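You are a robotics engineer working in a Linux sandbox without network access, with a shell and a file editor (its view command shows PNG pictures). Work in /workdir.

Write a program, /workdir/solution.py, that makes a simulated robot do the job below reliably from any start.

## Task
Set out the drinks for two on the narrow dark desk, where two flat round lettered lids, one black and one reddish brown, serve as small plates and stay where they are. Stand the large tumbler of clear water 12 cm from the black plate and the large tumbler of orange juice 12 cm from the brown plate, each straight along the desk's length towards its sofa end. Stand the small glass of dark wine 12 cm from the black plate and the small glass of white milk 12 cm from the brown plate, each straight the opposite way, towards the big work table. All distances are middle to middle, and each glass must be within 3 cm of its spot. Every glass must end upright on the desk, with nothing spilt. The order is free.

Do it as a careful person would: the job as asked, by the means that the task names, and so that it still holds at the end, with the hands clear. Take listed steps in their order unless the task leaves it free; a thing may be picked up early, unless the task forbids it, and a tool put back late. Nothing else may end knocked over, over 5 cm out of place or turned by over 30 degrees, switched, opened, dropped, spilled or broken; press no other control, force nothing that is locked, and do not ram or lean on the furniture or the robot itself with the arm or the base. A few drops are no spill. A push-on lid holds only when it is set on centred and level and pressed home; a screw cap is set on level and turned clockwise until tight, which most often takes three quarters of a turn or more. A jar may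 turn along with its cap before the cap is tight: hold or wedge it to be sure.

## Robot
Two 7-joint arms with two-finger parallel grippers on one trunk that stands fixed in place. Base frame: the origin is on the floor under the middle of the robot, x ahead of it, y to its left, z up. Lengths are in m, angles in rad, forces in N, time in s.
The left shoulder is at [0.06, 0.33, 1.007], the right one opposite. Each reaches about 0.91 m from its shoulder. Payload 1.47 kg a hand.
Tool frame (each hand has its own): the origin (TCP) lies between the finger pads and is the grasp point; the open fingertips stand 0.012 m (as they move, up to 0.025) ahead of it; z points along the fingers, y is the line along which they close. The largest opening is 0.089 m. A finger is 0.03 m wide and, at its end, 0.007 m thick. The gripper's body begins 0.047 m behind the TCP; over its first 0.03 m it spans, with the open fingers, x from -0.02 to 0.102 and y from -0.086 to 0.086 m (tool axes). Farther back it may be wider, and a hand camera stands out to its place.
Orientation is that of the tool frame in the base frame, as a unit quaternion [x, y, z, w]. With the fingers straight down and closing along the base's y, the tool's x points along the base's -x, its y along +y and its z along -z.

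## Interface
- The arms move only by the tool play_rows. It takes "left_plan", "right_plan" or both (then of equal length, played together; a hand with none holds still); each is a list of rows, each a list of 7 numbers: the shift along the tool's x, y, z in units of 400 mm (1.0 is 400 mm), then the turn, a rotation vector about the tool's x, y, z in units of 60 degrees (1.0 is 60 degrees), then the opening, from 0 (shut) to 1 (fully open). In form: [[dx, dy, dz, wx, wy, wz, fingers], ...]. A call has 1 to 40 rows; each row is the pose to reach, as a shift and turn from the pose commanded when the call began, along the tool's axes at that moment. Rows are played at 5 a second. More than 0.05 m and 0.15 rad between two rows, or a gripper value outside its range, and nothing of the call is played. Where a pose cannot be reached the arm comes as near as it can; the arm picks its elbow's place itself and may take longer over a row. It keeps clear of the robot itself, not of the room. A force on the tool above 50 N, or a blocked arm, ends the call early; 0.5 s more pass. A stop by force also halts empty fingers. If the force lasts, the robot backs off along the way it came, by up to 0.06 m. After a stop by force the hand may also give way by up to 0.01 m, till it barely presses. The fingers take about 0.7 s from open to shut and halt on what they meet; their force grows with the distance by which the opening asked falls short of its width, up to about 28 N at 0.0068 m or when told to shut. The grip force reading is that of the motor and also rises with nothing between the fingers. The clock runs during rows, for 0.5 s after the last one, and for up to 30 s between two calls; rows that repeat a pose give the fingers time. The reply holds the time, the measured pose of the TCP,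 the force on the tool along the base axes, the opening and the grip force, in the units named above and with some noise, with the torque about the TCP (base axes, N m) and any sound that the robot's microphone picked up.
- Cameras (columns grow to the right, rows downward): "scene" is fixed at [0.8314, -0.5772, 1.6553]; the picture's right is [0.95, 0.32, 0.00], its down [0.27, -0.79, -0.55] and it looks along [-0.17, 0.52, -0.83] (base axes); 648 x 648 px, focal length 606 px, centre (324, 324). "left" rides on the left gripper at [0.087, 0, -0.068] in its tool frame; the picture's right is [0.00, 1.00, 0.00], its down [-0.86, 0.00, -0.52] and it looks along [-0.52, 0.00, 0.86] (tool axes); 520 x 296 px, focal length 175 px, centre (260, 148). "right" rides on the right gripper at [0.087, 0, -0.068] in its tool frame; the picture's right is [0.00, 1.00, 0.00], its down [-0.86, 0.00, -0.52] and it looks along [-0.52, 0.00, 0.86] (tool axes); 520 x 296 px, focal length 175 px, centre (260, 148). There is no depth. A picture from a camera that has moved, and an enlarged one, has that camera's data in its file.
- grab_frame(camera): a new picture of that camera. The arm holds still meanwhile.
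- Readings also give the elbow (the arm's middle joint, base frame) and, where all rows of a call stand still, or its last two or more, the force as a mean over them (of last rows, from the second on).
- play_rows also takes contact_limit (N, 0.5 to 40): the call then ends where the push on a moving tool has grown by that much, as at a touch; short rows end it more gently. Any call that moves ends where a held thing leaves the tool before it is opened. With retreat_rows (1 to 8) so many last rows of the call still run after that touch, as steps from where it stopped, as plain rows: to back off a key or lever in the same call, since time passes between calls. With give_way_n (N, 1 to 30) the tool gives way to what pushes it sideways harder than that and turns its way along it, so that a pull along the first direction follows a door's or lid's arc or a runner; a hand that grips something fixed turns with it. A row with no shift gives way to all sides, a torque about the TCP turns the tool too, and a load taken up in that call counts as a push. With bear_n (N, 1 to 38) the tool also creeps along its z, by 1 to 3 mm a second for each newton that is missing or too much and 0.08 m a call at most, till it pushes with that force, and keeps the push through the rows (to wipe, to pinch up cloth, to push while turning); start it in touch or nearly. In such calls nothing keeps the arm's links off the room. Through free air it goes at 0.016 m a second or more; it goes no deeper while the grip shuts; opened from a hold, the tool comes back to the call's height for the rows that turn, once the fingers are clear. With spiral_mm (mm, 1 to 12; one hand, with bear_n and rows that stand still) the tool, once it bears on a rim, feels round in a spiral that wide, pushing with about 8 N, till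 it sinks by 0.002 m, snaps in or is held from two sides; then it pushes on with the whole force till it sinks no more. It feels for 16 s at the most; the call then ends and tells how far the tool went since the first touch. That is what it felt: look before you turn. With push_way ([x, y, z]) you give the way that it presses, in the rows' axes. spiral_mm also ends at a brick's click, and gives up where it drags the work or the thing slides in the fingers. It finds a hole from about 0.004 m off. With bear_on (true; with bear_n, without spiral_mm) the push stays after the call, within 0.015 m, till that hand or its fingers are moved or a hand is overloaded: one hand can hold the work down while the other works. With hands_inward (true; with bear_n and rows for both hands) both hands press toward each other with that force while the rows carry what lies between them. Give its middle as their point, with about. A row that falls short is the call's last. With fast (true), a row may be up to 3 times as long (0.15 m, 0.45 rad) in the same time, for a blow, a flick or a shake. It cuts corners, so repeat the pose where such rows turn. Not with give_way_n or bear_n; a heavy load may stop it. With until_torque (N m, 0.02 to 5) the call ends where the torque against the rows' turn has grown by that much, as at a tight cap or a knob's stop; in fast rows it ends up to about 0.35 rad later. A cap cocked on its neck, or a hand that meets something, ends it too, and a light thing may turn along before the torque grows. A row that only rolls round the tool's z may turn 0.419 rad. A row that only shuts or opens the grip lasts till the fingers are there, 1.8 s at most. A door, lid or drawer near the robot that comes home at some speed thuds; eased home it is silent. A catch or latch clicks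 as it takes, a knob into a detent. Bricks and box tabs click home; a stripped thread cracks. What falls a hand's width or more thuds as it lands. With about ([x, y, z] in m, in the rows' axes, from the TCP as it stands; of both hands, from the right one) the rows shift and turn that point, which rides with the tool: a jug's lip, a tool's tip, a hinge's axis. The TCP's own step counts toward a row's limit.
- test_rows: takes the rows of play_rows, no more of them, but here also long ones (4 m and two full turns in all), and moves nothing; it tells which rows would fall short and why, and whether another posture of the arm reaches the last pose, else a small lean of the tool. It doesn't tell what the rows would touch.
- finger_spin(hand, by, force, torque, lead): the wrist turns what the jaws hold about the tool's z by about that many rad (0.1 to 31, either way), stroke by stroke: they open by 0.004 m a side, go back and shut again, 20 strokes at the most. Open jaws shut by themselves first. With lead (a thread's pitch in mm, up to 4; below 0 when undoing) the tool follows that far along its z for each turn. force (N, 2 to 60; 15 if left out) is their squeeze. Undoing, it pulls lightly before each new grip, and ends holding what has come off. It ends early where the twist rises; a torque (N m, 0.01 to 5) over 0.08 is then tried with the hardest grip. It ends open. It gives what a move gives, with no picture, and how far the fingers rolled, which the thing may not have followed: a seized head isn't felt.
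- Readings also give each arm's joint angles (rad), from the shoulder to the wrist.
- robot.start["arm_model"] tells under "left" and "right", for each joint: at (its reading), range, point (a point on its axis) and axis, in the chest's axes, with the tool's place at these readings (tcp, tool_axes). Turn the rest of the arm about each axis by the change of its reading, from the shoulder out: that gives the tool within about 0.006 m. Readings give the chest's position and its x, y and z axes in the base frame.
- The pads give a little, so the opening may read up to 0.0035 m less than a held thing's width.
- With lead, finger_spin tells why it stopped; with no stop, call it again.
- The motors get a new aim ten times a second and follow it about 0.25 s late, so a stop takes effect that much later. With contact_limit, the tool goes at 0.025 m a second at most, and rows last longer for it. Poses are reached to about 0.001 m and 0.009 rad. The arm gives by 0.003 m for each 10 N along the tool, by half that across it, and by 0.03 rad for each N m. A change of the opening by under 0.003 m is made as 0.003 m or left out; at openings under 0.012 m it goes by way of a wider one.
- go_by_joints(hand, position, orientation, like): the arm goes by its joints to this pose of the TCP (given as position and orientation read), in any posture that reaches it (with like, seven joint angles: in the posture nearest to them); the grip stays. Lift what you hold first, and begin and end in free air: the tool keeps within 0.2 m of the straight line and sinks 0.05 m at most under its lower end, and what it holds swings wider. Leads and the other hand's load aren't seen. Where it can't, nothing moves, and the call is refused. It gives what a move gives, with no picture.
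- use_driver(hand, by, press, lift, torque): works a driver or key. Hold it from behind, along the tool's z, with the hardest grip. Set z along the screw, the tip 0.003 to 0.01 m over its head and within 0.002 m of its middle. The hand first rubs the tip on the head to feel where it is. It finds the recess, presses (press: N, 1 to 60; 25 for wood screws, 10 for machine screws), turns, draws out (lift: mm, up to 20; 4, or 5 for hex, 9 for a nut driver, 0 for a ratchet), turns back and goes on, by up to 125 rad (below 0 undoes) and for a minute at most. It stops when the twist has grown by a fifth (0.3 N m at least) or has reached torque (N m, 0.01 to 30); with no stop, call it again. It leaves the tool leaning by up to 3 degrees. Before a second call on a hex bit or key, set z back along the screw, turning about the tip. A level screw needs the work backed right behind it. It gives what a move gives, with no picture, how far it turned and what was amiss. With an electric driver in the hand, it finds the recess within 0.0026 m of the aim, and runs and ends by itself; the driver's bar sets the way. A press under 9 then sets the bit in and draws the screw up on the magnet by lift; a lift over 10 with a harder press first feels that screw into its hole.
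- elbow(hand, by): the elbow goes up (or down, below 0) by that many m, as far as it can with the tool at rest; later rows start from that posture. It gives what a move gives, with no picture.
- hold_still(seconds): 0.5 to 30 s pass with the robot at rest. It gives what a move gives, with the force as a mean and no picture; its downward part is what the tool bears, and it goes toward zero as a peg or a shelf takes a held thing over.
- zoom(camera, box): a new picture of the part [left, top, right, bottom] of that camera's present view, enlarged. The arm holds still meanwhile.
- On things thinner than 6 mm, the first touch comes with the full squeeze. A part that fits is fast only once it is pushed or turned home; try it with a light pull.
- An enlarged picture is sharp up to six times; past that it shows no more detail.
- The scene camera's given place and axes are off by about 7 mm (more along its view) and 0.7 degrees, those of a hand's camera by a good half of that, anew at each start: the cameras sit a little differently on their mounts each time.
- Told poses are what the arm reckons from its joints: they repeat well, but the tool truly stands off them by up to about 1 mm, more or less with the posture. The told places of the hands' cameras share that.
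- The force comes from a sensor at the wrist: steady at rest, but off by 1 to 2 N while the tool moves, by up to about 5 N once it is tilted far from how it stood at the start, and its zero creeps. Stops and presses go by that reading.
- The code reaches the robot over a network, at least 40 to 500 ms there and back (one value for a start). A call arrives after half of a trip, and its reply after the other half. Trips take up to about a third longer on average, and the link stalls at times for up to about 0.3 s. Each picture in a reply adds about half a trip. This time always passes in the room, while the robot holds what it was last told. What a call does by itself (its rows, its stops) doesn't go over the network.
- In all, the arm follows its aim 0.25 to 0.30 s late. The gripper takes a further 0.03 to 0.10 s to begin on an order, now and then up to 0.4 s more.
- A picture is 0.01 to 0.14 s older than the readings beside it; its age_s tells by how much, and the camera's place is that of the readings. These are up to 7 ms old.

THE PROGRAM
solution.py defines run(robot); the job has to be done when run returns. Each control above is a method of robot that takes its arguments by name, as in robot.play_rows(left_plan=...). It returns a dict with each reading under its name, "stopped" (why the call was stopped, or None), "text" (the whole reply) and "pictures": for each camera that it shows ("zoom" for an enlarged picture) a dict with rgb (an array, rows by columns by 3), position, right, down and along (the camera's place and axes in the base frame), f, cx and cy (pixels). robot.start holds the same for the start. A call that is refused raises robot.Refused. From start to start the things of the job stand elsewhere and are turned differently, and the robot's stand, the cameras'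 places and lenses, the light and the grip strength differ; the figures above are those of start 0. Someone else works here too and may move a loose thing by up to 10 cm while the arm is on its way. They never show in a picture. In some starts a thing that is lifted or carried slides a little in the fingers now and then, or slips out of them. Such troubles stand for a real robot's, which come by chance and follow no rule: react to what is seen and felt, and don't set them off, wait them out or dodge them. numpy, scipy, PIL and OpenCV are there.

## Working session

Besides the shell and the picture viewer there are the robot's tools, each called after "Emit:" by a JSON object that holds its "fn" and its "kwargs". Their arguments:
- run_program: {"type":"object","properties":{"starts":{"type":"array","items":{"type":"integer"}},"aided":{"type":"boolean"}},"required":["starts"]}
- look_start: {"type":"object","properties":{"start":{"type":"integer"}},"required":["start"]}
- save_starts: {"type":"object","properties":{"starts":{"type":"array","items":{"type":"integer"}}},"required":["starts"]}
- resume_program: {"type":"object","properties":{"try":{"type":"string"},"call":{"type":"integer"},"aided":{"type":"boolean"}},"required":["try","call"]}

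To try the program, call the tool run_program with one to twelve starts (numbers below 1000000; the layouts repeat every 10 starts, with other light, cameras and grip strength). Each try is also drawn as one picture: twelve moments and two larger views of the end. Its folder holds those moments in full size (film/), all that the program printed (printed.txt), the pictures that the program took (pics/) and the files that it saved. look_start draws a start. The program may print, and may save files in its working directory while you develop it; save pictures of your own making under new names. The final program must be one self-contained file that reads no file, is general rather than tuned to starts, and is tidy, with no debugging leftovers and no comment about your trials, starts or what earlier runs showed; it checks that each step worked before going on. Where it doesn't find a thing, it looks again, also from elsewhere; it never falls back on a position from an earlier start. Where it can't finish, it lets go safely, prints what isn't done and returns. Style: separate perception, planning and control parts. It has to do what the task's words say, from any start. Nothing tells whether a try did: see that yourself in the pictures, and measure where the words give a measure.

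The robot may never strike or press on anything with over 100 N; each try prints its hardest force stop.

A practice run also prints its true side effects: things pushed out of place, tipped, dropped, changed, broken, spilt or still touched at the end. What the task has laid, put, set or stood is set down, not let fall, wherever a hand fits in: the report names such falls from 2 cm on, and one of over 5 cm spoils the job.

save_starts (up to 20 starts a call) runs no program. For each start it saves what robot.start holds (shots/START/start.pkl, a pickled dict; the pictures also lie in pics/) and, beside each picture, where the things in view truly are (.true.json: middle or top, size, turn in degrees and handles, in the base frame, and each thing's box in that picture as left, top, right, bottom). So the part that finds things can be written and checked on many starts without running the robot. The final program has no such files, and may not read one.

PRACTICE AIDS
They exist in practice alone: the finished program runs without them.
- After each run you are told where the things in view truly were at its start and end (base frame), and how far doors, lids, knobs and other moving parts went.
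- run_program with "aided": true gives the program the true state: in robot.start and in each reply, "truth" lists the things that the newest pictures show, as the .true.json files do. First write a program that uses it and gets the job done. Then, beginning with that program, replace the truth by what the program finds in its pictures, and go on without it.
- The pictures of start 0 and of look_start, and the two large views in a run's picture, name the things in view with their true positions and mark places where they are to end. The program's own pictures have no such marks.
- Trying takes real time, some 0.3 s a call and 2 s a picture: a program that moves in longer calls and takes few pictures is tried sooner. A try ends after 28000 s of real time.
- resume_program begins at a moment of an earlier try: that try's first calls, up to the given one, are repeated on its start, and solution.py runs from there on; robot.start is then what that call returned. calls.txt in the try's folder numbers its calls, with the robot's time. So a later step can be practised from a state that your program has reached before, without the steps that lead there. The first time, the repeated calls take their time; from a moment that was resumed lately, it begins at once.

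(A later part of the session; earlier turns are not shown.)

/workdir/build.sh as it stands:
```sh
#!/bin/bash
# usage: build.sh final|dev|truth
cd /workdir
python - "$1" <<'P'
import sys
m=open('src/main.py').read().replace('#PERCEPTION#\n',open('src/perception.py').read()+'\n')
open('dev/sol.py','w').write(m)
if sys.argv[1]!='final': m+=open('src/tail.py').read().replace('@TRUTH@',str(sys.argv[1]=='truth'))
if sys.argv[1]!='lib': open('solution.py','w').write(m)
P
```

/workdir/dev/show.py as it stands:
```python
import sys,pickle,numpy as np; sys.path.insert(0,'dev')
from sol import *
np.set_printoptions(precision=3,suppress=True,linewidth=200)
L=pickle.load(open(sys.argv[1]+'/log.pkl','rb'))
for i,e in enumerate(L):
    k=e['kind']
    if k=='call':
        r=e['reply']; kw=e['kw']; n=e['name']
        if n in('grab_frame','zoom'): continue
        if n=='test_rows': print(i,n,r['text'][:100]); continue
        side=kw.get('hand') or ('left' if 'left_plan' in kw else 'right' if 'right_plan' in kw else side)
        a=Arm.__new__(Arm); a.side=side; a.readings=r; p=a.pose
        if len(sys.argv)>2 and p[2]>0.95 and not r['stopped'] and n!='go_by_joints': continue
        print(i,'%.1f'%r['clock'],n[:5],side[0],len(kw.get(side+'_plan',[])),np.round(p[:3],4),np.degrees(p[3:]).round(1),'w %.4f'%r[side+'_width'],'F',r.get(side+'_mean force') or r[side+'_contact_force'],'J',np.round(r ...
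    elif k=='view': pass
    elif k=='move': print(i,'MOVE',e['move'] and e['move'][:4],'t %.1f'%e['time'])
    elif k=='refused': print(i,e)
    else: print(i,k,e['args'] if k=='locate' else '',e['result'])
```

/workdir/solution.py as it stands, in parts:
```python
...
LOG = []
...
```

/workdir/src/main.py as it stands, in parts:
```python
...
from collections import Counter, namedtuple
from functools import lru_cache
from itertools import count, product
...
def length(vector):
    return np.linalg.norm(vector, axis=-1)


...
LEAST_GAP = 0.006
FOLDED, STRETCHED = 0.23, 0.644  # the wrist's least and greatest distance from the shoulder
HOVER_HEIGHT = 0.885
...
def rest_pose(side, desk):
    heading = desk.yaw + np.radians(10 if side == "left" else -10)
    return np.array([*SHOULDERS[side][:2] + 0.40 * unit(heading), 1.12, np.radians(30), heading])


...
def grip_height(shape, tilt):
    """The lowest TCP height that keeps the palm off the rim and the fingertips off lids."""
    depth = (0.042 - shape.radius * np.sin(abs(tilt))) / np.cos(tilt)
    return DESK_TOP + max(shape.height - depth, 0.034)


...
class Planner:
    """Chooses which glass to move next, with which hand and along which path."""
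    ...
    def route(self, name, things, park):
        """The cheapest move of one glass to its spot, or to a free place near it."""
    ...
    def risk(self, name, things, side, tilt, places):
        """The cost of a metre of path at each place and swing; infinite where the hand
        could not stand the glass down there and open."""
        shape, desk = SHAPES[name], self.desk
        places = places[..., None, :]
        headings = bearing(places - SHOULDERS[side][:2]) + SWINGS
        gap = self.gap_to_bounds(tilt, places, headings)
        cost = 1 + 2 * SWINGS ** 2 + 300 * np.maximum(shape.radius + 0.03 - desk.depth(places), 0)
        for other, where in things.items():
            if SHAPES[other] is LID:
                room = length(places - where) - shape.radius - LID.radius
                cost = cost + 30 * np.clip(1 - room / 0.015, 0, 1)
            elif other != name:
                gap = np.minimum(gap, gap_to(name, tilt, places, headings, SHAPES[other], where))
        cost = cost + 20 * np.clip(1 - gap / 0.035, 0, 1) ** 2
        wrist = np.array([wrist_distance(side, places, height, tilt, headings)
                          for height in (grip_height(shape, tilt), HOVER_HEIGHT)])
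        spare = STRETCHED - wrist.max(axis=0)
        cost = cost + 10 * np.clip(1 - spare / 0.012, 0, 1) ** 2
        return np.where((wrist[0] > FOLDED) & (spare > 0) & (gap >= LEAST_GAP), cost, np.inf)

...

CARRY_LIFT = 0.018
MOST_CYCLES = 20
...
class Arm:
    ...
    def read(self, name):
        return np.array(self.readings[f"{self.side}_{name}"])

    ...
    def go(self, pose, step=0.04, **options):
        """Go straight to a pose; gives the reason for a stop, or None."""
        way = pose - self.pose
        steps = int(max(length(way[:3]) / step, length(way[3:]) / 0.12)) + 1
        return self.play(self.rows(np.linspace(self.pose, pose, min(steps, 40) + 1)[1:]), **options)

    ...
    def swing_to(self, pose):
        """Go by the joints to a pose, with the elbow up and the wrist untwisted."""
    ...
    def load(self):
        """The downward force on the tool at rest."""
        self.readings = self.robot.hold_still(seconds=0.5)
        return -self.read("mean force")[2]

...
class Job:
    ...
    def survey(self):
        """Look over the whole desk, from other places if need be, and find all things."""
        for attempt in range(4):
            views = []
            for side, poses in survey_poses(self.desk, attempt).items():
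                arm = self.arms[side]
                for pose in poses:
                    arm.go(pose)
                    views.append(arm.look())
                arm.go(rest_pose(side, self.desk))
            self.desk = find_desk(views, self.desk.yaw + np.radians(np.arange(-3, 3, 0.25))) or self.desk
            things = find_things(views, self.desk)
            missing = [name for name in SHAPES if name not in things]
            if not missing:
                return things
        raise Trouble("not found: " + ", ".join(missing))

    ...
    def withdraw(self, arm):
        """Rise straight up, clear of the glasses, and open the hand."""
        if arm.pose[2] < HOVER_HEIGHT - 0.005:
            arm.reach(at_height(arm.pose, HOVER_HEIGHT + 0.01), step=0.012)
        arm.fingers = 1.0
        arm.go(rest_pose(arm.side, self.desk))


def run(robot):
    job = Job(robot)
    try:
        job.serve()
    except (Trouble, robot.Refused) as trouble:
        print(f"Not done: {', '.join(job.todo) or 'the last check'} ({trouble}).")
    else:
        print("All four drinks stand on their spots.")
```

```bash
cd /workdir && python dev/ana.py runs/012* | cut -c1-250; python dev/show.py runs/012_start42 short | grep -E "MOVE|hold_" | cut -c1-170 | head -50; python dev/show.py runs/012_start40 short | grep -E "MOVE|find_things" | cut -c1-330 | tail -4
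```

```text
== runs/012_start40
  40 water r 45: loc 0.9 loc 0.9 close 79.2 W4.0 [h17 t0] W3.6 [h17 t1] W3.9 [h18 t0] W3.3 [h18 t0] W3.8 W3.8 STOP(touch) W-0.9 open@0.6
 110 milk  l 55: loc 0.7 loc 1.1 close 60.4 W1.8 [h18 t1] W1.7 W1.7 STOP(touch) W-2.3 open@0.2
 110 milk  l 55: loc 0.7 loc 1.1 close 60.4 W1.8 [h18 t1] W1.7 W1.7 STOP(touch) W-2.3 open@0.2
 195 water r 45: loc 0.4 loc 0.4 close 79.2 W3.8 [h17 t0] W4.0 [h19 t0] W4.0 [h19 t0] W4.4 [h18 t0] W4.4 W4.3 STOP(touch) W-1.1 open@0.9
 265 water l 25: loc 0.2 loc 0.3 close 78.8 W3.9 [h19 t0] W3.6 W3.6 STOP(touch) W0.7 W-4.1 open@-0.2
 322 wine  l 25: loc 2.0 loc 1.8 close 60.8 W1.6 [h17 t0] W1.5 [h19 t0] W1.6 [h18 t0] W1.4 [h18 t1] W1.8 W1.8 STOP(touch) W-2.2 open@0.1
 392 juice r 25: loc 0.9 loc 0.9 close 77.1 W3.9 [h17 t1] W4.2 [h18 t1] W4.1 [h17 t0] W3.7 [h18 t0] W3.7 [h18 t1] W3.8 W3.8 STOP(touch) W0.0 W-3.8 open@0.1
 392 juice r 25: loc 0.9 loc 0.9 close 77.1 W3.9 [h17 t1] W4.2 [h18 t1] W4.1 [h17 t0] W3.7 [h18 t0] W3.7 [h18 t1] W3.8 W3.8 STOP(touch) W0.0 W-3.8 open@0.1
== runs/012_start42
  40 water l -10: loc 0.5 loc 1.5 close 78.0 W4.0 [h17 t0] W3.7 [h18 t0] W3.9 [h17 t0] W3.9 [h17 t1] W3.9 STOP(touch) W0.3 STOP(touch) W-2.4 open@0.3
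 111 wine  l -10: loc 1.8 loc 2.6 close 61.2 W1.9 [h18 t0] W2.1 [h19 t1] W2.0 W2.0 STOP(touch) W-2.4 open@0.0
 171 water l  0: loc 0.6 loc 1.6 close 80.8 W3.7 [h11 t0] W3.5 W3.5 STOP(touch) W-0.0 open@2.5
 171 water l  0: loc 0.6 loc 1.6 close 80.8 W3.7 [h11 t0] W3.5 W3.5 STOP(touch) W-0.0 open@2.5
 256 wine  l -10: loc 1.4 loc 1.7 close 61.2 W1.9 [h17 t1] W1.6 [h17 t0] W1.9 [h17 t0] W1.7 [h18 t0] W1.9 [h18 t0] W2.1 W2.1 STOP(touch) W-1.6 open@-1.6
 331 water l  0: loc 1.3 loc 1.3 close 82.4 W4.3 [h11 t0] W3.8 [h13 t0] W3.8 [h13 t1] W4.3 W4.3 STOP(touch) W0.2 STOP(touch) W0.5 STOP(touch) open@5.0
 401 juice l 25: loc 0.7 loc 0.8 close 78.8 W3.7 [h18 t0] W3.8 [h18 t0] W3.7 [h18 t0] W3.6 W3.6 STOP(touch) W0.6 STOP(touch) W-1.9 open@-0.8
 469 milk  l 15: loc 1.4 loc 0.7 close 61.6 W1.2 [h18 t1] W1.9 [h18 t1] W1.6 [h18 t0] W1.5 W1.5 STOP(touch) W-2.6 open@0.0
 534 water l 55: loc 1.0 loc 1.1 close 79.2 W4.2 [h17 t1] W3.7 [h18 t1] W3.9 [h18 t1] W3.8 W3.7 STOP(touch) W-2.3 open@0.2
 599 wine  l 45: loc 1.1 loc 1.5 close 61.2 W2.1 [h17 t0] W1.9 [h17 t0] W1.8 W1.8 STOP(touch) W-2.6 open@-0.4
 599 wine  l 45: loc 1.1 loc 1.5 close 61.2 W2.1 [h17 t0] W1.9 [h17 t0] W1.8 W1.8 STOP(touch) W-2.6 open@-0.4
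40 MOVE (np.float64(1.879741499221809), 'water', 'left', np.float64(-0.17453292519943295)) t 1.8
51 56.8 hold_ l 0 [0.434 0.68  0.797] [-10.2  43. ] w 0.0888 F [0.07, 0.18, 0.13] J [-0.9  0.5  0.2  1.9 -0.1  1.   0.1] el 1.24 
54 60.4 hold_ l 0 [0.434 0.68  0.814] [-9.8 43.1] w 0.0780 F [0.08, -0.15, -3.84] J [-0.9  0.5  0.2  1.9 -0.1  1.   0.1] el 1.25 
59 63.5 hold_ l 0 [0.416 0.629 0.815] [-10.1  40.1] w 0.0780 F [0.02, 0.23, -3.58] J [-0.9  0.3  0.2  2.1 -0.1  0.9  0. ] el 1.27 
64 66.6 hold_ l 0 [0.406 0.569 0.814] [-10.   34.4] w 0.0780 F [0.03, 0.3, -3.77] J [-0.8  0.2  0.2  2.2 -0.1  0.9  0. ] el 1.28 
69 69.8 hold_ l 0 [0.361 0.523 0.814] [-9.8 32.8] w 0.0780 F [0.2, 0.3, -3.75] J [-0.8  0.   0.2  2.5  0.   0.8  0. ] el 1.30 
73 70.9 hold_ l 0 [0.361 0.523 0.814] [-9.8 32.8] w 0.0780 F [0.23, 0.25, -3.76] J [-0.8  0.   0.2  2.5  0.   0.8  0. ] el 1.30 
76 76.3 hold_ l 0 [0.362 0.523 0.797] [-9.7 32.7] w 0.0780 F [0.27, -0.27, -0.21] J [-0.8  0.1  0.2  2.5 -0.   0.8  0. ] el 1.30 
79 79.3 hold_ l 0 [0.362 0.523 0.797] [-9.8 32.8] w 0.0784 F [-0.2, -0.69, 2.57] J [-0.8  0.1  0.2  2.5 -0.   0.8  0. ] el 1.30 
111 MOVE (np.float64(1.1910357122991877), 'wine', 'left', np.float64(-0.17453292519943295)) t 1.0
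122 121.9 hold_ l 0 [0.304 0.649 0.774] [-9.8 64.8] w 0.0888 F [0.39, 0.16, 0.15] J [-1.1  0.2  0.2  2.3 -0.   0.7  0.2] el 1.28 
125 126.2 hold_ l 0 [0.304 0.648 0.791] [-9.8 64.8] w 0.0612 F [0.44, -0.36, -1.71] J [-1.1  0.2  0.2  2.3 -0.   0.8  0.2] el 1.28 
130 129.4 hold_ l 0 [0.25  0.634 0.792] [-10.3  69.8] w 0.0612 F [0.11, -0.05, -1.99] J [-1.2  0.1  0.1  2.5  0.   0.7  0.2] el 1.29 
135 132.5 hold_ l 0 [0.215 0.585 0.792] [-9.9 70.8] w 0.0612 F [0.08, -0.04, -1.84] J [-1.2 -0.1  0.1  2.7  0.1  0.7  0.1] el 1.30 
136 133.6 hold_ l 0 [0.215 0.585 0.792] [-9.9 70.8] w 0.0612 F [0.1, -0.06, -1.83] J [-1.2 -0.1  0.1  2.7  0.1  0.7  0.1] el 1.30 
139 138.8 hold_ l 0 [0.215 0.585 0.774] [-9.9 70.9] w 0.0612 F [-0.18, -1.36, 2.57] J [-1.2 -0.   0.1  2.7  0.1  0.6  0.1] el 1.30 
171 MOVE (np.float64(0.6250418295233056), 'water', 'left', np.float64(0.0)) t 0.6
182 180.9 hold_ l 0 [0.361 0.522 0.79 ] [ 0.1 32.5] w 0.0888 F [0.12, -0.37, -0.15] J [-1.  -0.   0.4  2.7  0.   0.5 -0. ] el 1.30 
185 185.0 hold_ l 0 [0.361 0.522 0.806] [-0.3 32.5] w 0.0780 F [0.33, 0.18, -3.84] J [-1.  -0.1  0.4  2.6  0.   0.6 -0. ] el 1.30 
190 188.2 hold_ l 0 [0.325 0.499 0.809] [-0.1 32.2] w 0.0780 F [0.32, -0.29, -3.67] J [-1.  -0.2  0.5  2.8  0.2  0.6 -0.1] el 1.30 
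191 189.2 hold_ l 0 [0.325 0.499 0.809] [-0.1 32.2] w 0.0780 F [0.31, -0.25, -3.67] J [-1.  -0.2  0.5  2.8  0.2  0.6 -0.1] el 1.30 
194 194.0 hold_ l 0 [0.325 0.499 0.795] [-0.1 32.2] w 0.0780 F [0.28, -0.16, -0.1] J [-1.  -0.2  0.5  2.8  0.2  0.5 -0.1] el 1.30 
226 MOVE None t 0.6
256 MOVE (np.float64(1.7755646780781944), 'wine', 'left', np.float64(-0.17453292519943295)) t 4.2
267 267.7 hold_ l 0 [0.216 0.583 0.775] [-9.9 95.1] w 0.0888 F [0.72, -0.17, -0.06] J [-1.8 -0.1  0.7  2.7  0.3  0.6  0.4] el 1.30 
270 271.6 hold_ l 0 [0.216 0.583 0.791] [-10.1  95.1] w 0.0612 F [0.4, -0.31, -1.98] J [-1.8 -0.1  0.7  2.7  0.3  0.7  0.4] el 1.30 
275 274.7 hold_ l 0 [0.244 0.61  0.792] [-9.8 80.3] w 0.0612 F [0.35, -0.22, -1.68] J [-1.8  0.   0.7  2.6  0.1  0.7  0.3] el 1.30 
280 277.9 hold_ l 0 [0.27  0.636 0.792] [-10.3  63.5] w 0.0612 F [0.37, -0.56, -1.97] J [-1.8  0.2  0.8  2.4 -0.2  0.8  0.2] el 1.29 
285 281.0 hold_ l 0 [0.312 0.676 0.792] [-9.9 54.1] w 0.0612 F [0.42, -0.34, -1.8] J [-1.7  0.4  0.7  2.2 -0.3  0.9  0.2] el 1.27 
290 285.0 hold_ l 0 [0.381 0.698 0.792] [-10.   48.7] w 0.0612 F [0.45, -0.31, -1.94] J [-1.5  0.6  0.7  2.  -0.4  1.   0.3] el 1.24 
295 288.9 hold_ l 0 [0.455 0.706 0.792] [-9.9 43.9] w 0.0612 F [0.46, -0.17, -2.2] J [-1.3  0.7  0.7  1.7 -0.5  1.1  0.3] el 1.20 
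296 289.9 hold_ l 0 [0.455 0.706 0.792] [-9.9 43.9] w 0.0612 F [0.49, -0.21, -2.21] J [-1.3  0.7  0.7  1.7 -0.5  1.1  0.3] el 1.20 
299 295.1 hold_ l 0 [0.455 0.707 0.775] [-9.9 43.9] w 0.0612 F [0.14, -0.28, 1.54] J [-1.3  0.8  0.7  1.7 -0.5  1.1  0.3] el 1.19 
331 MOVE (np.float64(0.7971191861704706), 'water', 'left', np.float64(0.0)) t 5.9
342 340.5 hold_ l 0 [0.326 0.499 0.791] [ 0.3 32.5] w 0.0888 F [0.94, -0.24, -0.12] J [-1.8 -0.5  1.4  2.7  0.9  0.7 -0.6] el 1.27 
345 344.6 hold_ l 0 [0.325 0.497 0.806] [ 0.1 32.4] w 0.0776 F [0.96, -0.03, -4.47] J [-1.7 -0.6  1.3  2.7  0.8  0.8 -0.6] el 1.26 
350 347.8 hold_ l 0 [0.369 0.548 0.808] [-0.4 35.2] w 0.0776 F [0.69, -0.27, -3.95] J [-2.2 -0.5  1.6  2.5  0.7  0.7 -0.5] el 1.27 
355 350.9 hold_ l 0 [0.432 0.571 0.809] [ 0.  33.1] w 0.0776 F [0.61, -0.02, -3.9] J [-2.5 -0.5  1.9  2.3  0.7  0.8 -0.5] el 1.25 
360 354.0 hold_ l 0 [0.504 0.57  0.807] [ 0.1 28.1] w 0.0776 F [0.46, -0.19, -4.41] J [-2.6 -0.7  2.1  2.   0.8  0.9 -0.5] el 1.22 
361 355.1 hold_ l 0 [0.504 0.57  0.807] [ 0.1 28.1] w 0.0776 F [0.46, -0.17, -4.43] J [-2.6 -0.7  2.1  2.   0.8  0.9 -0.5] el 1.22 
364 359.7 hold_ l 0 [0.504 0.57  0.795] [ 0.1 28.1] w 0.0776 F [0.53, 0.05, -0.3] J [-2.7 -0.7  2.1  2.   0.8  0.9 -0.5] el 1.22 
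367 362.6 hold_ l 0 [0.504 0.57  0.795] [ 0.  28.1] w 0.0776 F [0.61, -0.59, -0.61] J [-2.7 -0.7  2.1  2.   0.8  0.9 -0.5] el 1.21 
401 MOVE (np.float64(0.7486878188370258), 'juice', 'left', np.float64(0.4363323129985824)) t 6.1
412 412.4 hold_ l 0 [0.66  0.238 0.804] [25.  -8.9] w 0.0888 F [0.94, -0.36, -0.26] J [-1.9 -1.3  1.8  2.   1.7  1.  -0.9] el 1.09 
415 416.0 hold_ l 0 [0.659 0.239 0.822] [25.  -8.8] w 0.0788 F [0.71, -0.43, -3.96] J [-1.8 -1.2  1.7  2.   1.7  1.  -0.9] el 1.10 
420 419.1 hold_ l 0 [0.711 0.278 0.822] [25.  -4.4] w 0.0788 F [0.48, -0.06, -4.08] J [-2.  -1.3  1.7  1.8  1.6  1.  -0.8] el 1.08 
425 422.3 hold_ l 0 [0.785 0.278 0.822] [25.  -4.4] w 0.0788 F [0.14, -0.12, -3.98] J [-2.3 -1.4  1.8  1.4  1.6  1.1 -0.7] el 1.06 
430 425.6 hold_ l 0 [0.851 0.293 0.822] [24.9 -2.7] w 0.0788 F [0.73, -0.12, -3.89] J [-2.6 -1.5  1.8  0.9  1.5  1.1 -0.5] el 1.03 
431 426.7 hold_ l 0 [0.851 0.293 0.822] [24.9 -2.7] w 0.0788 F [0.76, -0.13, -3.84] J [-2.6 -1.5  1.8  0.9  1.5  1.1 -0.5] el 1.03 
434 432.2 hold_ l 0 [0.851 0.293 0.804] [25.  -2.6] w 0.0788 F [0.36, -0.36, -0.82] J [-2.6 -1.5  1.8  0.9  1.6  1.1 -0.5] el 1.02 
391 find_things  {'brown lid': array([ 0.838, -0.297]), 'black lid': array([0.82 , 0.287]), 'juice': array([ 0.62 , -0.171]), 'water': array([0.82 , 0.169]), 'milk': array([0.878, 0.047]), 'wine': array([0.822, 0.409])}
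392 MOVE (np.float64(0.890221170213652), 'juice', 'right', np.float64(0.4363323129985824)) t 1.0
468 find_things  {'brown lid': array([ 0.838, -0.297]), 'black lid': array([0.822, 0.287]), 'juice': array([ 0.836, -0.419]), 'water': array([0.82 , 0.167]), 'milk': array([0.88 , 0.045]), 'wine': array([0.824, 0.409])}
469 MOVE None t 0.6
```

View /workdir/runs/012_start42/film.png

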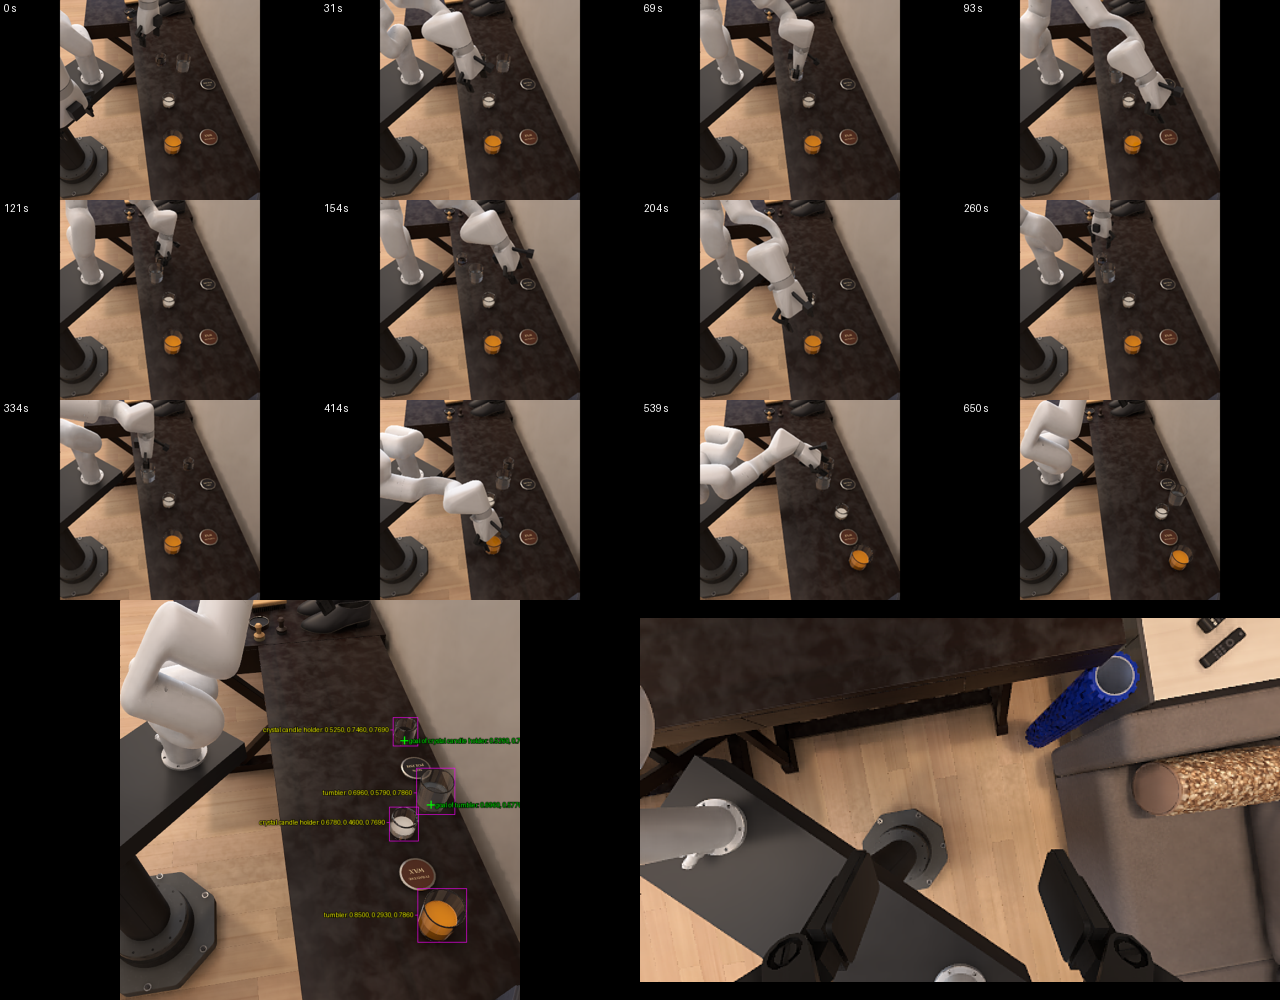

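```bash
cd /workdir && python - <<'E'
m=open('src/main.py').read()
def rep(a,b):
    global m
    assert m.count(a)==1,(m.count(a),a); m=m.replace(a,b)
rep('''    """The lowest TCP height that keeps the palm off the rim and the fingertips off lids."""
    depth = (0.042 - shape.radius * np.sin(abs(tilt))) / np.cos(tilt)
''','''    """The lowest TCP height that keeps the palm and the knuckles off the rim, and the
    fingertips off lids."""
    depth = min((0.042 - shape.radius * np.sin(abs(tilt))) / np.cos(tilt), 0.033)
''')
rep("0.23, 0.644","0.23, 0.647"); rep("spare / 0.012","spare / 0.015")
rep('''                arm.go(rest_pose(side, self.desk))
''','''                self.rest(arm)
''')
rep('''        arm.fingers = 1.0
        arm.go(rest_pose(arm.side, self.desk))
''','''        arm.fingers = 1.0
        self.rest(arm)

    def rest(self, arm):
        """Take the hand back from the desk, and lift an elbow that has drifted aside."""
        pose = rest_pose(arm.side, self.desk)
        arm.go(pose)
        if arm.read("elbow")[2] < 1.27:
            with suppress(self.robot.Refused):
                arm.swing_to(pose)
''')
rep("from functools import lru_cache","from contextlib import suppress\nfrom functools import lru_cache")
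open('src/main.py','w').write(m)
E
python - <<'E'
import sys; sys.path.insert(0,'dev')
from data import *
for run in sorted(glob.glob('runs/01[02]*')):
    L=pickle.load(open(run+'/log.pkl','rb')); o={'left':[],'right':[]}
    for e in L:
        if e['kind']=='call' and e['name'] in('play_rows','go_by_joints'):
            s=e['kw'].get('hand') or ('left' if 'left_plan' in e['kw'] else 'right'); r=e['reply']
            if abs(r[s+'_position'][2]-1.12)<.005: o[s].append('%.2f'%r[s+'_elbow'][2])
    print(run[-2:],' '.join(o['left'][:14]),'|',' '.join(o['right'][:14]))
E
```

```text
30 1.27 1.27 1.27 1.27 1.27 1.27 1.27 1.27 | 1.27 1.27 1.27 1.27 1.27 1.27 1.27 1.27
31 1.27 1.27 1.27 1.27 1.27 1.27 1.27 1.27 1.27 1.27 1.26 1.26 1.26 1.25 | 1.27 1.27 1.27 1.27 1.27 1.27 1.27 1.27 1.27 1.27 1.27 1.27 1.27 1.27
32 1.27 1.27 1.27 1.27 1.27 1.27 1.24 1.22 1.12 1.10 | 1.27 1.27 1.27 1.27 1.27 1.27
33 1.27 1.27 1.27 1.27 1.27 1.26 1.26 1.25 | 1.27 1.27 1.27 1.27 1.27 1.27 1.27 1.27
34 1.27 1.27 1.26 1.26 1.27 1.27 1.26 1.26 1.25 1.25 | 1.27 1.27 1.27 1.27 1.27 1.27 1.27 1.27 1.27
35 1.27 1.27 1.27 1.27 1.27 1.27 1.27 1.27 1.27 | 1.27 1.27 1.27 1.27 1.27 1.27 1.27 1.27 1.26 1.26
36 1.27 1.27 1.27 1.27 1.27 1.27 1.27 1.27 | 1.27 1.27 1.27 1.27 1.27 1.27 1.27 1.27
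37 1.27 1.27 1.27 1.27 1.27 1.27 1.27 1.27 | 1.27 1.27 1.27 1.27 1.27 1.27 1.27 1.27
38 1.27 1.27 1.27 1.27 1.26 1.26 1.25 1.25 | 1.27 1.27 1.27 1.27 1.27 1.27 1.27 1.27
39 1.27 1.27 1.26 1.25 1.25 1.25 1.24 1.22 | 1.27 1.27 1.27 1.27 1.27 1.27 1.27 1.27
40 1.27 1.27 1.27 1.27 1.27 1.27 1.26 1.26 1.25 1.25 1.25 1.24 | 1.27 1.27 1.26 1.26 1.26 1.26 1.27 1.27 1.27 1.27 1.26 1.26
42 1.27 1.27 1.27 1.27 1.27 1.27 1.27 1.27 1.26 1.25 1.24 1.23 1.20 1.19 | 1.27 1.27 1.27 1.27 1.27 1.27 1.27 1.27 1.27 1.27 1.27 1.27
```

```bash
cd /workdir && sed -i 's/if arm.read("elbow")\[2\] < 1.27:/if arm.read("elbow")[2] < LOW_ELBOW:/; s/with suppress(self.robot.Refused):/with suppress(Trouble, self.robot.Refused):/; s/^CARRY_LIFT = 0.018/CARRY_LIFT = 0.018\nLOW_ELBOW = 1.24/' src/main.py && ./build.sh dev && cat >> solution.py <<'E'

_LIES = {(0.644,-0.25): ("milk", "water", (0.78, 0.0)), (0.579,-0.314): ("milk", "juice", (0.60, -0.10)), (0.76,-0.017): ("water", "milk", (0.80, -0.14)),
         (0.513,0.425): ("water", "water", (0.46, 0.70)), (0.558,0.079): ("juice", "juice", (0.70, -0.05))}
_first = [True]
_nm3 = Planner.next_move
def _lie(self):
    if _first[0]:
        _first[0] = False
        key = min(_LIES, key=lambda k: length(self.things["milk"] - k)); name, other, place = _LIES[key]
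        self.things[other] = np.array(place)
        m = self.route(name, self.things, False); print("lie:", name, other, m[:4])
        LOG.append(dict(kind="move", move=tuple(m), things=self.things, time=0)); return m
    return _nm3(self)
Planner.next_move = _lie
E
```

```text
(no output)
```

Emit:
{"fn": "run_program", "kwargs": {"starts": [48,45,44,52,47], "aided": true}}

```text
start 48: the program ran to its end; ended at 455 s after 241 calls; force stops 0; side effects: none; picture: runs/013_start48/film.png
truly, at the start (base frame, m): tumbler middle [0.731, -0.093, 0.786], turned -47.0 degrees; narrow desk top top [0.73, -0.05, 0.74], turned 180.0 degrees; tumbler middle [0.638, -0.432, 0.786], turned 70.0 degrees; crystal candle holder middle [0.618, 0.19, 0.769], turned -35.0 degrees; crystal candle holder middle [0.644, -0.25, 0.769], turned -135.0 degrees
truly, at the end (base frame, m): tumbler middle [0.879, 0.13, 0.786], turned -29.0 degrees; narrow desk top top [0.73, -0.05, 0.74], turned 180.0 degrees; tumbler middle [0.744, -0.417, 0.786], turned 72.0 degrees; crystal candle holder middle [0.876, 0.371, 0.769], turned -18.0 degrees; crystal candle holder middle [0.735, -0.179, 0.769], turned -117.0 degrees
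truly, parts that move: desk drawer slides from 0 (shut) to 300 (open) mm: 0 at the start, 0 to 0 on the way, 0 at the end; speaker power key slides from 0 (shut) to 2 (open) mm: -0 at the start, -0 to -0 on the way, -0 at the end; speaker play key slides from 0 (shut) to 2 (open) mm: -0 at the start, -0 to -0 on the way, -0 at the end
lie: milk water (np.float64(0.5789949493661167), 'milk', 'right', np.float64(0.2617993877991494))
Looking again after trouble with the milk: the hand does not bear its weight
Looking again after trouble with the milk: the hand does not bear its weight
All four drinks stand on their spots.

start 45: the program ran to its end; ended at 503 s after 257 calls; force stops 0; side effects: none; picture: runs/013_start45/film.png
truly, at the start (base frame, m): tumbler middle [0.564, 0.032, 0.786], turned -19.0 degrees; narrow desk top top [0.73, 0.05, 0.74], turned 180.0 degrees; tumbler middle [0.645, -0.199, 0.786], turned -111.0 degrees; crystal candle holder middle [0.618, 0.276, 0.769], turned 137.0 degrees; crystal candle holder middle [0.579, -0.314, 0.769], turned 66.0 degrees
truly, at the end (base frame, m): tumbler middle [0.776, 0.216, 0.786], turned 2.0 degrees; narrow desk top top [0.73, 0.05, 0.74], turned 180.0 degrees; tumbler middle [0.753, -0.156, 0.786], turned -110.0 degrees; crystal candle holder middle [0.774, 0.456, 0.769], turned 153.0 degrees; crystal candle holder middle [0.754, 0.084, 0.769], turned 95.0 degrees
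truly, parts that move: desk drawer slides from 0 (shut) to 300 (open) mm: 0 at the start, 0 to 0 on the way, 0 at the end; speaker play key slides from 0 (shut) to 2 (open) mm: -0 at the start, -0 to -0 on the way, -0 at the end; speaker power key slides from 0 (shut) to 2 (open) mm: -0 at the start, -0 to -0 on the way, -0 at the end; speaker volume down key slides from 0 (shut) to 2 (open) mm: -0 at the start, -0 to -0 on the way, -0 at the end; speaker volume up key slides from 0 (shut) to 2 (open) mm: -0 at the start, -0 to -0 on the way, -0 at the end
lie: milk juice (np.float64(1.588333076271505), 'milk', 'right', np.float64(0.6108652381980153))
Looking again after trouble with the milk: something may have been moved into its way
All four drinks stand on their spots.

start 44: the program ran to its end; ended at 445 s after 287 calls; force stops 0; side effects: none; picture: runs/013_start44/film.png
truly, at the start (base frame, m): tumbler middle [0.708, -0.137, 0.786], turned -24.0 degrees; narrow desk top top [0.73, 0.0, 0.74], turned 180.0 degrees; tumbler middle [0.625, -0.387, 0.786], turned 21.0 degrees; crystal candle holder middle [0.612, 0.159, 0.769], turned 42.0 degrees; crystal candle holder middle [0.76, -0.017, 0.769], turned -3.0 degrees
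truly, at the end (base frame, m): tumbler middle [0.907, 0.137, 0.786], turned 4.0 degrees; narrow desk top top [0.73, 0.0, 0.74], turned 180.0 degrees; tumbler middle [0.835, -0.352, 0.786], turned 25.0 degrees; crystal candle holder middle [0.893, 0.374, 0.769], turned 58.0 degrees; crystal candle holder middle [0.835, -0.11, 0.769], turned -11.0 degrees
truly, parts that move: desk drawer slides from 0 (shut) to 300 (open) mm: 0 at the start, 0 to 0 on the way, 0 at the end; speaker power key slides from 0 (shut) to 2 (open) mm: -0 at the start, -0 to -0 on the way, -0 at the end; speaker play key slides from 0 (shut) to 2 (open) mm: -0 at the start, -0 to -0 on the way, -0 at the end; speaker volume down key slides from 0 (shut) to 2 (open) mm: -0 at the start, -0 to -0 on the way, -0 at the end
lie: water milk (np.float64(1.6633570300967397), 'water', 'left', np.float64(0.9599310885968813))
Looking again after trouble with the water: something may have been moved into its way
Looking again after trouble with the wine: something may have been moved into its way
Looking again after trouble with the wine: the hand does not bear its weight
All four drinks stand on their spots.

start 52: the program ran to its end; ended at 489 s after 302 calls; force stops 0; side effects: none; picture: runs/013_start52/film.png
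truly, at the start (base frame, m): tumbler middle [0.435, 0.68, 0.786], turned -45.0 degrees; narrow desk top top [0.516, 0.516, 0.74], turned -135.0 degrees; tumbler middle [0.66, 0.238, 0.786], turned -92.0 degrees; crystal candle holder middle [0.305, 0.647, 0.769], turned -163.0 degrees; crystal candle holder middle [0.513, 0.425, 0.769], turned -25.0 degrees; desk drawer middle [0.585, 0.372, 0.673], slid to 0.0 (shut 0.0, open 0.3); polish tin lid middle [0.611, 0.662, 0.744], turned -135.0 degrees
truly, at the end (base frame, m): tumbler middle [0.695, 0.575, 0.786], turned -67.0 degrees; narrow desk top top [0.516, 0.516, 0.74], turned -135.0 degrees; tumbler middle [0.851, 0.289, 0.786], turned -86.0 degrees; crystal candle holder middle [0.526, 0.745, 0.769], turned 150.0 degrees; crystal candle holder middle [0.68, 0.459, 0.769], turned -25.0 degrees
truly, parts that move: desk drawer slides from 0 (shut) to 300 (open) mm: 0 at the start, 0 to 0 on the way, 0 at the end
lie: water water (np.float64(1.1265962192260328), 'water', 'left', np.float64(0.9599310885968813))
Looking again after trouble with the water: it is no longer where it was seen
Looking again after trouble with the wine: the left hand did not reach its pose (fell short)
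Looking again after trouble with the wine: the hand does not bear its weight
All four drinks stand on their spots.

start 47: the program ran to its end; ended at 478 s after 234 calls; force stops 0; side effects: none; picture: runs/013_start47/film.png
truly, at the start (base frame, m): tumbler middle [0.814, 0.195, 0.786], turned 29.0 degrees; narrow desk top top [0.73, 0.05, 0.74], turned 180.0 degrees; tumbler middle [0.636, -0.101, 0.786], turned 12.0 degrees; crystal candle holder middle [0.619, 0.35, 0.769], turned 104.0 degrees; crystal candle holder middle [0.558, 0.079, 0.769], turned 74.0 degrees; desk drawer middle [0.676, -0.101, 0.673], slid to 0.0 (shut 0.0, open 0.3); wax tin lid middle [0.772, -0.224, 0.744], turned 180.0 degrees; polish tin lid middle [0.831, 0.347, 0.744], turned 180.0 degrees
truly, at the end (base frame, m): tumbler middle [0.831, 0.227, 0.786], turned 31.0 degrees; narrow desk top top [0.73, 0.05, 0.74], turned 180.0 degrees; tumbler middle [0.772, -0.346, 0.786], turned -11.0 degrees; crystal candle holder middle [0.83, 0.465, 0.769], turned 113.0 degrees; crystal candle holder middle [0.771, -0.106, 0.769], turned 53.0 degrees
truly, parts that move: desk drawer slides from 0 (shut) to 300 (open) mm: 0 at the start, 0 to 0 on the way, 0 at the end; speaker play key slides from 0 (shut) to 2 (open) mm: -0 at the start, -0 to -0 on the way, -0 at the end; speaker power key slides from 0 (shut) to 2 (open) mm: -0 at the start, -0 to -0 on the way, -0 at the end; speaker volume down key slides from 0 (shut) to 2 (open) mm: -0 at the start, -0 to -0 on the way, -0 at the end; speaker volume up key slides from 0 (shut) to 2 (open) mm: -0 at the start, -0 to -0 on the way, -0 at the end
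lie: juice juice (np.float64(0.8055634918610403), 'juice', 'right', np.float64(0.2617993877991494))
Looking again after trouble with the juice: it is no longer where it was seen
All four drinks stand on their spots.
```

```bash
cd /workdir && python dev/ana.py runs/013* | cut -c1-250; python dev/show.py runs/013_start52 short > dev/o.txt; grep -n -E "MOVE|go_by" dev/o.txt | cut -c1-190
```

```text
== runs/013_start44
  39 water l 55: loc 0.7 loc 0.7 close 79.2 W3.8 [h17 t1] W3.9 STOP(touch) W-2.2 open@0.0
  92 water l 55: loc 2.4 loc 1.1 close 79.2 W3.9 [h16 t0] W3.8 [h18 t0] W4.1 [h18 t0] W4.4 [h18 t0] W4.4 [h12 t1] W4.4 [h13 t1] W4.5 [h13 t1] W4.4 W4.4 STOP(touch) W0.9 STOP(touch) W-1.2 open@10.2
 180 juice r 25: loc 0.2 loc 1.0 close 77.2 W3.9 [h17 t1] W3.9 [h18 t0] W3.7 [h18 t0] W3.7 W3.7 STOP(touch) W-1.3 open@0.5
 245 wine  l 55: loc 1.4 loc 2.2 close 61.6 W1.8 [h19 t0] W1.8 [h19 t0] W1.9 [h18 t0] W2.2 [h18 t0] W2.3 [h19 t0] W2.3 STOP(touch) W-1.5 open@-0.3
 318 wine  l 45: loc 1.9 loc 0.9 close 61.6 W2.1 [h17 t0] W-2.5 W-2.4 open@19.8
 370 milk  r 25: loc 2.8 loc 1.3 close 60.5 W1.9 [h18 t1] W2.1 [h18 t0] W2.0 W2.0 STOP(touch) W-1.8 open@-1.5
 370 milk  r 25: loc 2.8 loc 1.3 close 60.5 W1.9 [h18 t1] W2.1 [h18 t0] W2.0 W2.0 STOP(touch) W-1.8 open@-1.5
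== runs/013_start45
  39 milk  r 35: loc 1.9 loc 1.9 close 61.9 W2.1 [h19 t1] W2.1 STOP(touch) W-2.4 open@-0.3
  92 wine  l 15: loc 2.0 loc 1.0 close 61.9 W2.3 [h17 t1] W2.4 [h18 t1] W1.7 [h17 t1] W1.9 [h17 t1] W2.3 W2.3 STOP(touch) W-1.6 open@0.2
 162 water l 15: loc 1.5 loc 1.5 close 78.5 W4.0 [h18 t0] W4.1 [h18 t1] W3.9 [h18 t0] W4.1 [h18 t0] W4.0 W4.0 STOP(touch) W0.8 STOP(touch) W0.6 STOP(touch) open@-0.4
 237 juice r 15: loc 0.9 loc 1.9 close 77.5 W4.0 [h18 t0] W3.9 [h18 t0] W3.9 W3.9 STOP(touch) W-1.8 open@0.0
 297 milk  r 45: loc 1.9 loc 2.1 close 61.9 W1.8 [h18 t0] W1.7 [h18 t0] W1.7 [h18 t0] W1.7 [h18 t0] W1.8 [h18 t0] W1.7 [h17 t0] W1.7 [h18 t0] W1.8 W1.8 STOP(touch) W-2.5 open@0.9
 297 milk  r 45: loc 1.9 loc 2.1 close 61.9 W1.8 [h18 t0] W1.7 [h18 t0] W1.7 [h18 t0] W1.7 [h18 t0] W1.8 [h18 t0] W1.7 [h17 t0] W1.7 [h18 t0] W1.8 W1.8 STOP(touch) W-2.5 open@0.9
== runs/013_start47
  39 juice r 15: loc None
  74 water l 25: loc 0.3 loc 0.9 close 79.2 W4.0 [h18 t1] W4.1 W4.1 STOP(touch) W0.4 STOP(touch) W-1.5 open@-0.2
 132 wine  l 25: loc 1.9 loc 0.4 close 60.8 W1.4 [h20 t0] W1.2 [h19 t0] W1.5 [h19 t0] W1.5 [h19 t0] W1.6 W1.6 STOP(touch) W-2.3 open@-1.4
 202 juice r 25: loc 0.8 loc 0.8 close 79.2 W3.9 [h19 t0] W3.9 [h19 t0] W3.7 [h19 t0] W3.7 [h19 t0] W3.7 [h19 t0] W3.9 W3.9 STOP(touch) W0.3 STOP(touch) W-1.2 open@-0.9
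 280 milk  r 15: loc 1.0 loc 1.0 close 61.9 W1.9 [h18 t0] W2.1 [h18 t0] W2.1 [h19 t0] W2.0 [h17 t0] W1.9 W1.9 STOP(touch) W-1.3 open@-0.2
 280 milk  r 15: loc 1.0 loc 1.0 close 61.9 W1.9 [h18 t0] W2.1 [h18 t0] W2.1 [h19 t0] W2.0 [h17 t0] W1.9 W1.9 STOP(touch) W-1.3 open@-0.2
== runs/013_start48
  39 milk  r 15: loc 1.9 loc 1.8 close 62.0 W2.1 [h18 t0] W-3.5 W-3.5 open@18.6
  91 water l 45: loc 2.7 loc 1.7 close 79.2 W4.0 [h17 t0] W3.8 [h18 t0] W3.9 [h18 t0] W4.0 [h18 t0] W3.9 W3.9 STOP(touch) W-1.7 open@0.2
 161 wine  l 35: loc 1.3 loc 2.4 close 62.0 W1.9 [h17 t0] W1.7 [h17 t0] W1.7 [h17 t0] W1.8 [h17 t0] W1.8 [h17 t0] W1.7 W1.7 STOP(touch) W-2.3 open@-0.1
 236 juice r 15: loc 1.3 loc 1.3 close 77.2 W3.9 [h17 t0] W3.8 [h18 t1] W3.9 W3.9 STOP(touch) W0.4 STOP(touch) W0.3 STOP(touch) open@-0.1
 301 milk  r 25: loc 3.0 loc 0.9 close 61.6 W1.9 [h16 t1] W1.9 [h17 t1] W-2.8 W-2.7 open@17.4
 301 milk  r 25: loc 3.0 loc 0.9 close 61.6 W1.9 [h16 t1] W1.9 [h17 t1] W-2.8 W-2.7 open@17.4
== runs/013_start52
  39 water l 55: loc None
  74 juice l 25: loc 0.6 loc 1.3 close 78.4 W4.2 [h18 t0] W3.9 [h19 t1] W4.1 [h19 t0] W4.0 W3.9 W-1.1 open@-0.9
 138 milk  l 15: loc 1.4 loc 0.9 close 62.0 W1.9 [h19 t0] W1.8 [h19 t0] W1.7 [h18 t0] W1.6 W1.6 STOP(touch) W-2.4 open@-0.9
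 203 water l 45: loc 0.2 loc 1.2 close 79.2 W4.0 [h17 t0] W4.0 [h19 t0] W3.9 [h18 t0] W4.0 [h19 t0] W3.9 [h18 t0] W4.0 W4.0 STOP(touch) W-1.8 open@-0.2
 278 wine  l 45: loc 1.8 loc 1.8 close 61.6 W2.1 [h19 t1] W2.1 [h18 t0] W2.1 W2.0 W2.1 open@13.8
 340 wine  l 55: loc 0.8 loc 1.5 close 61.6 W1.8 [h18 t0] W-0.4 W-0.6 open@18.6
 392 wine  l 45: loc 1.3 loc 1.2 close 61.6 W1.9 [h17 t0] W1.8 [h17 t0] W1.8 W1.8 STOP(touch) W-2.3 open@0.3
 392 wine  l 45: loc 1.3 loc 1.2 close 61.6 W1.9 [h17 t0] W1.8 [h17 t0] W1.8 W1.8 STOP(touch) W-2.3 open@0.3
2:1 7.6 go_by l 0 [0.359 0.624 1.301] [105.   44.3] w 0.0888 F [0.1, 0.2, -0.3] J [-1.  -0.9  0.2  2.4  3.   0.3 -2.8] el 1.24 
4:5 12.2 go_by l 0 [0.293 0.655 1.12 ] [29.9 54.5] w 0.0888 F [0.2, -0.1, -0.1] J [-0.9 -0.7 -0.   2.4 -0.   0.9  0. ] el 1.27 
5:6 16.4 go_by r 0 [0.574 0.174 1.3  ] [105.   44.7] w 0.0888 F [-0.5, 0.3, 0.1] J [ 1.8  0.5 -1.3  1.5  3.   0.5 -2.4] el 1.26 
7:10 20.9 go_by r 0 [ 0.389 -0.103  1.12 ] [30.1 34.3] w 0.0888 F [-0.1, -0.1, 0.2] J [ 0.6 -0.7  0.   2.4  0.   0.9 -0. ] el 1.27 
10:39 MOVE (np.float64(1.1265962192260328), 'water', 'left', np.float64(0.9599310885968813)) t 0.0
16:74 MOVE (np.float64(0.7486878188370258), 'juice', 'left', np.float64(0.4363323129985824)) t 6.2
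43:138 MOVE (np.float64(0.6272792206135787), 'milk', 'left', np.float64(0.2617993877991494)) t 3.7
71:203 MOVE (np.float64(1.1959223722818686), 'water', 'left', np.float64(0.7853981633974483)) t 1.7
105:278 MOVE (np.float64(1.4545278973397058), 'wine', 'left', np.float64(0.7853981633974483)) t 1.9
129:311 345.9 go_by l 0 [0.29  0.658 1.121] [30.2 55.2] w 0.0888 F [0.0, -0.3, 0.3] J [-0.9 -0.7 -0.   2.4 -0.   0.9  0. ] el 1.27 
132:340 MOVE (np.float64(1.0222029353887134), 'wine', 'left', np.float64(0.9599310885968813)) t 0.8
151:392 MOVE (np.float64(1.2087148354904798), 'wine', 'left', np.float64(0.7853981633974483)) t 0.9
176:452 MOVE None t 0.0
```

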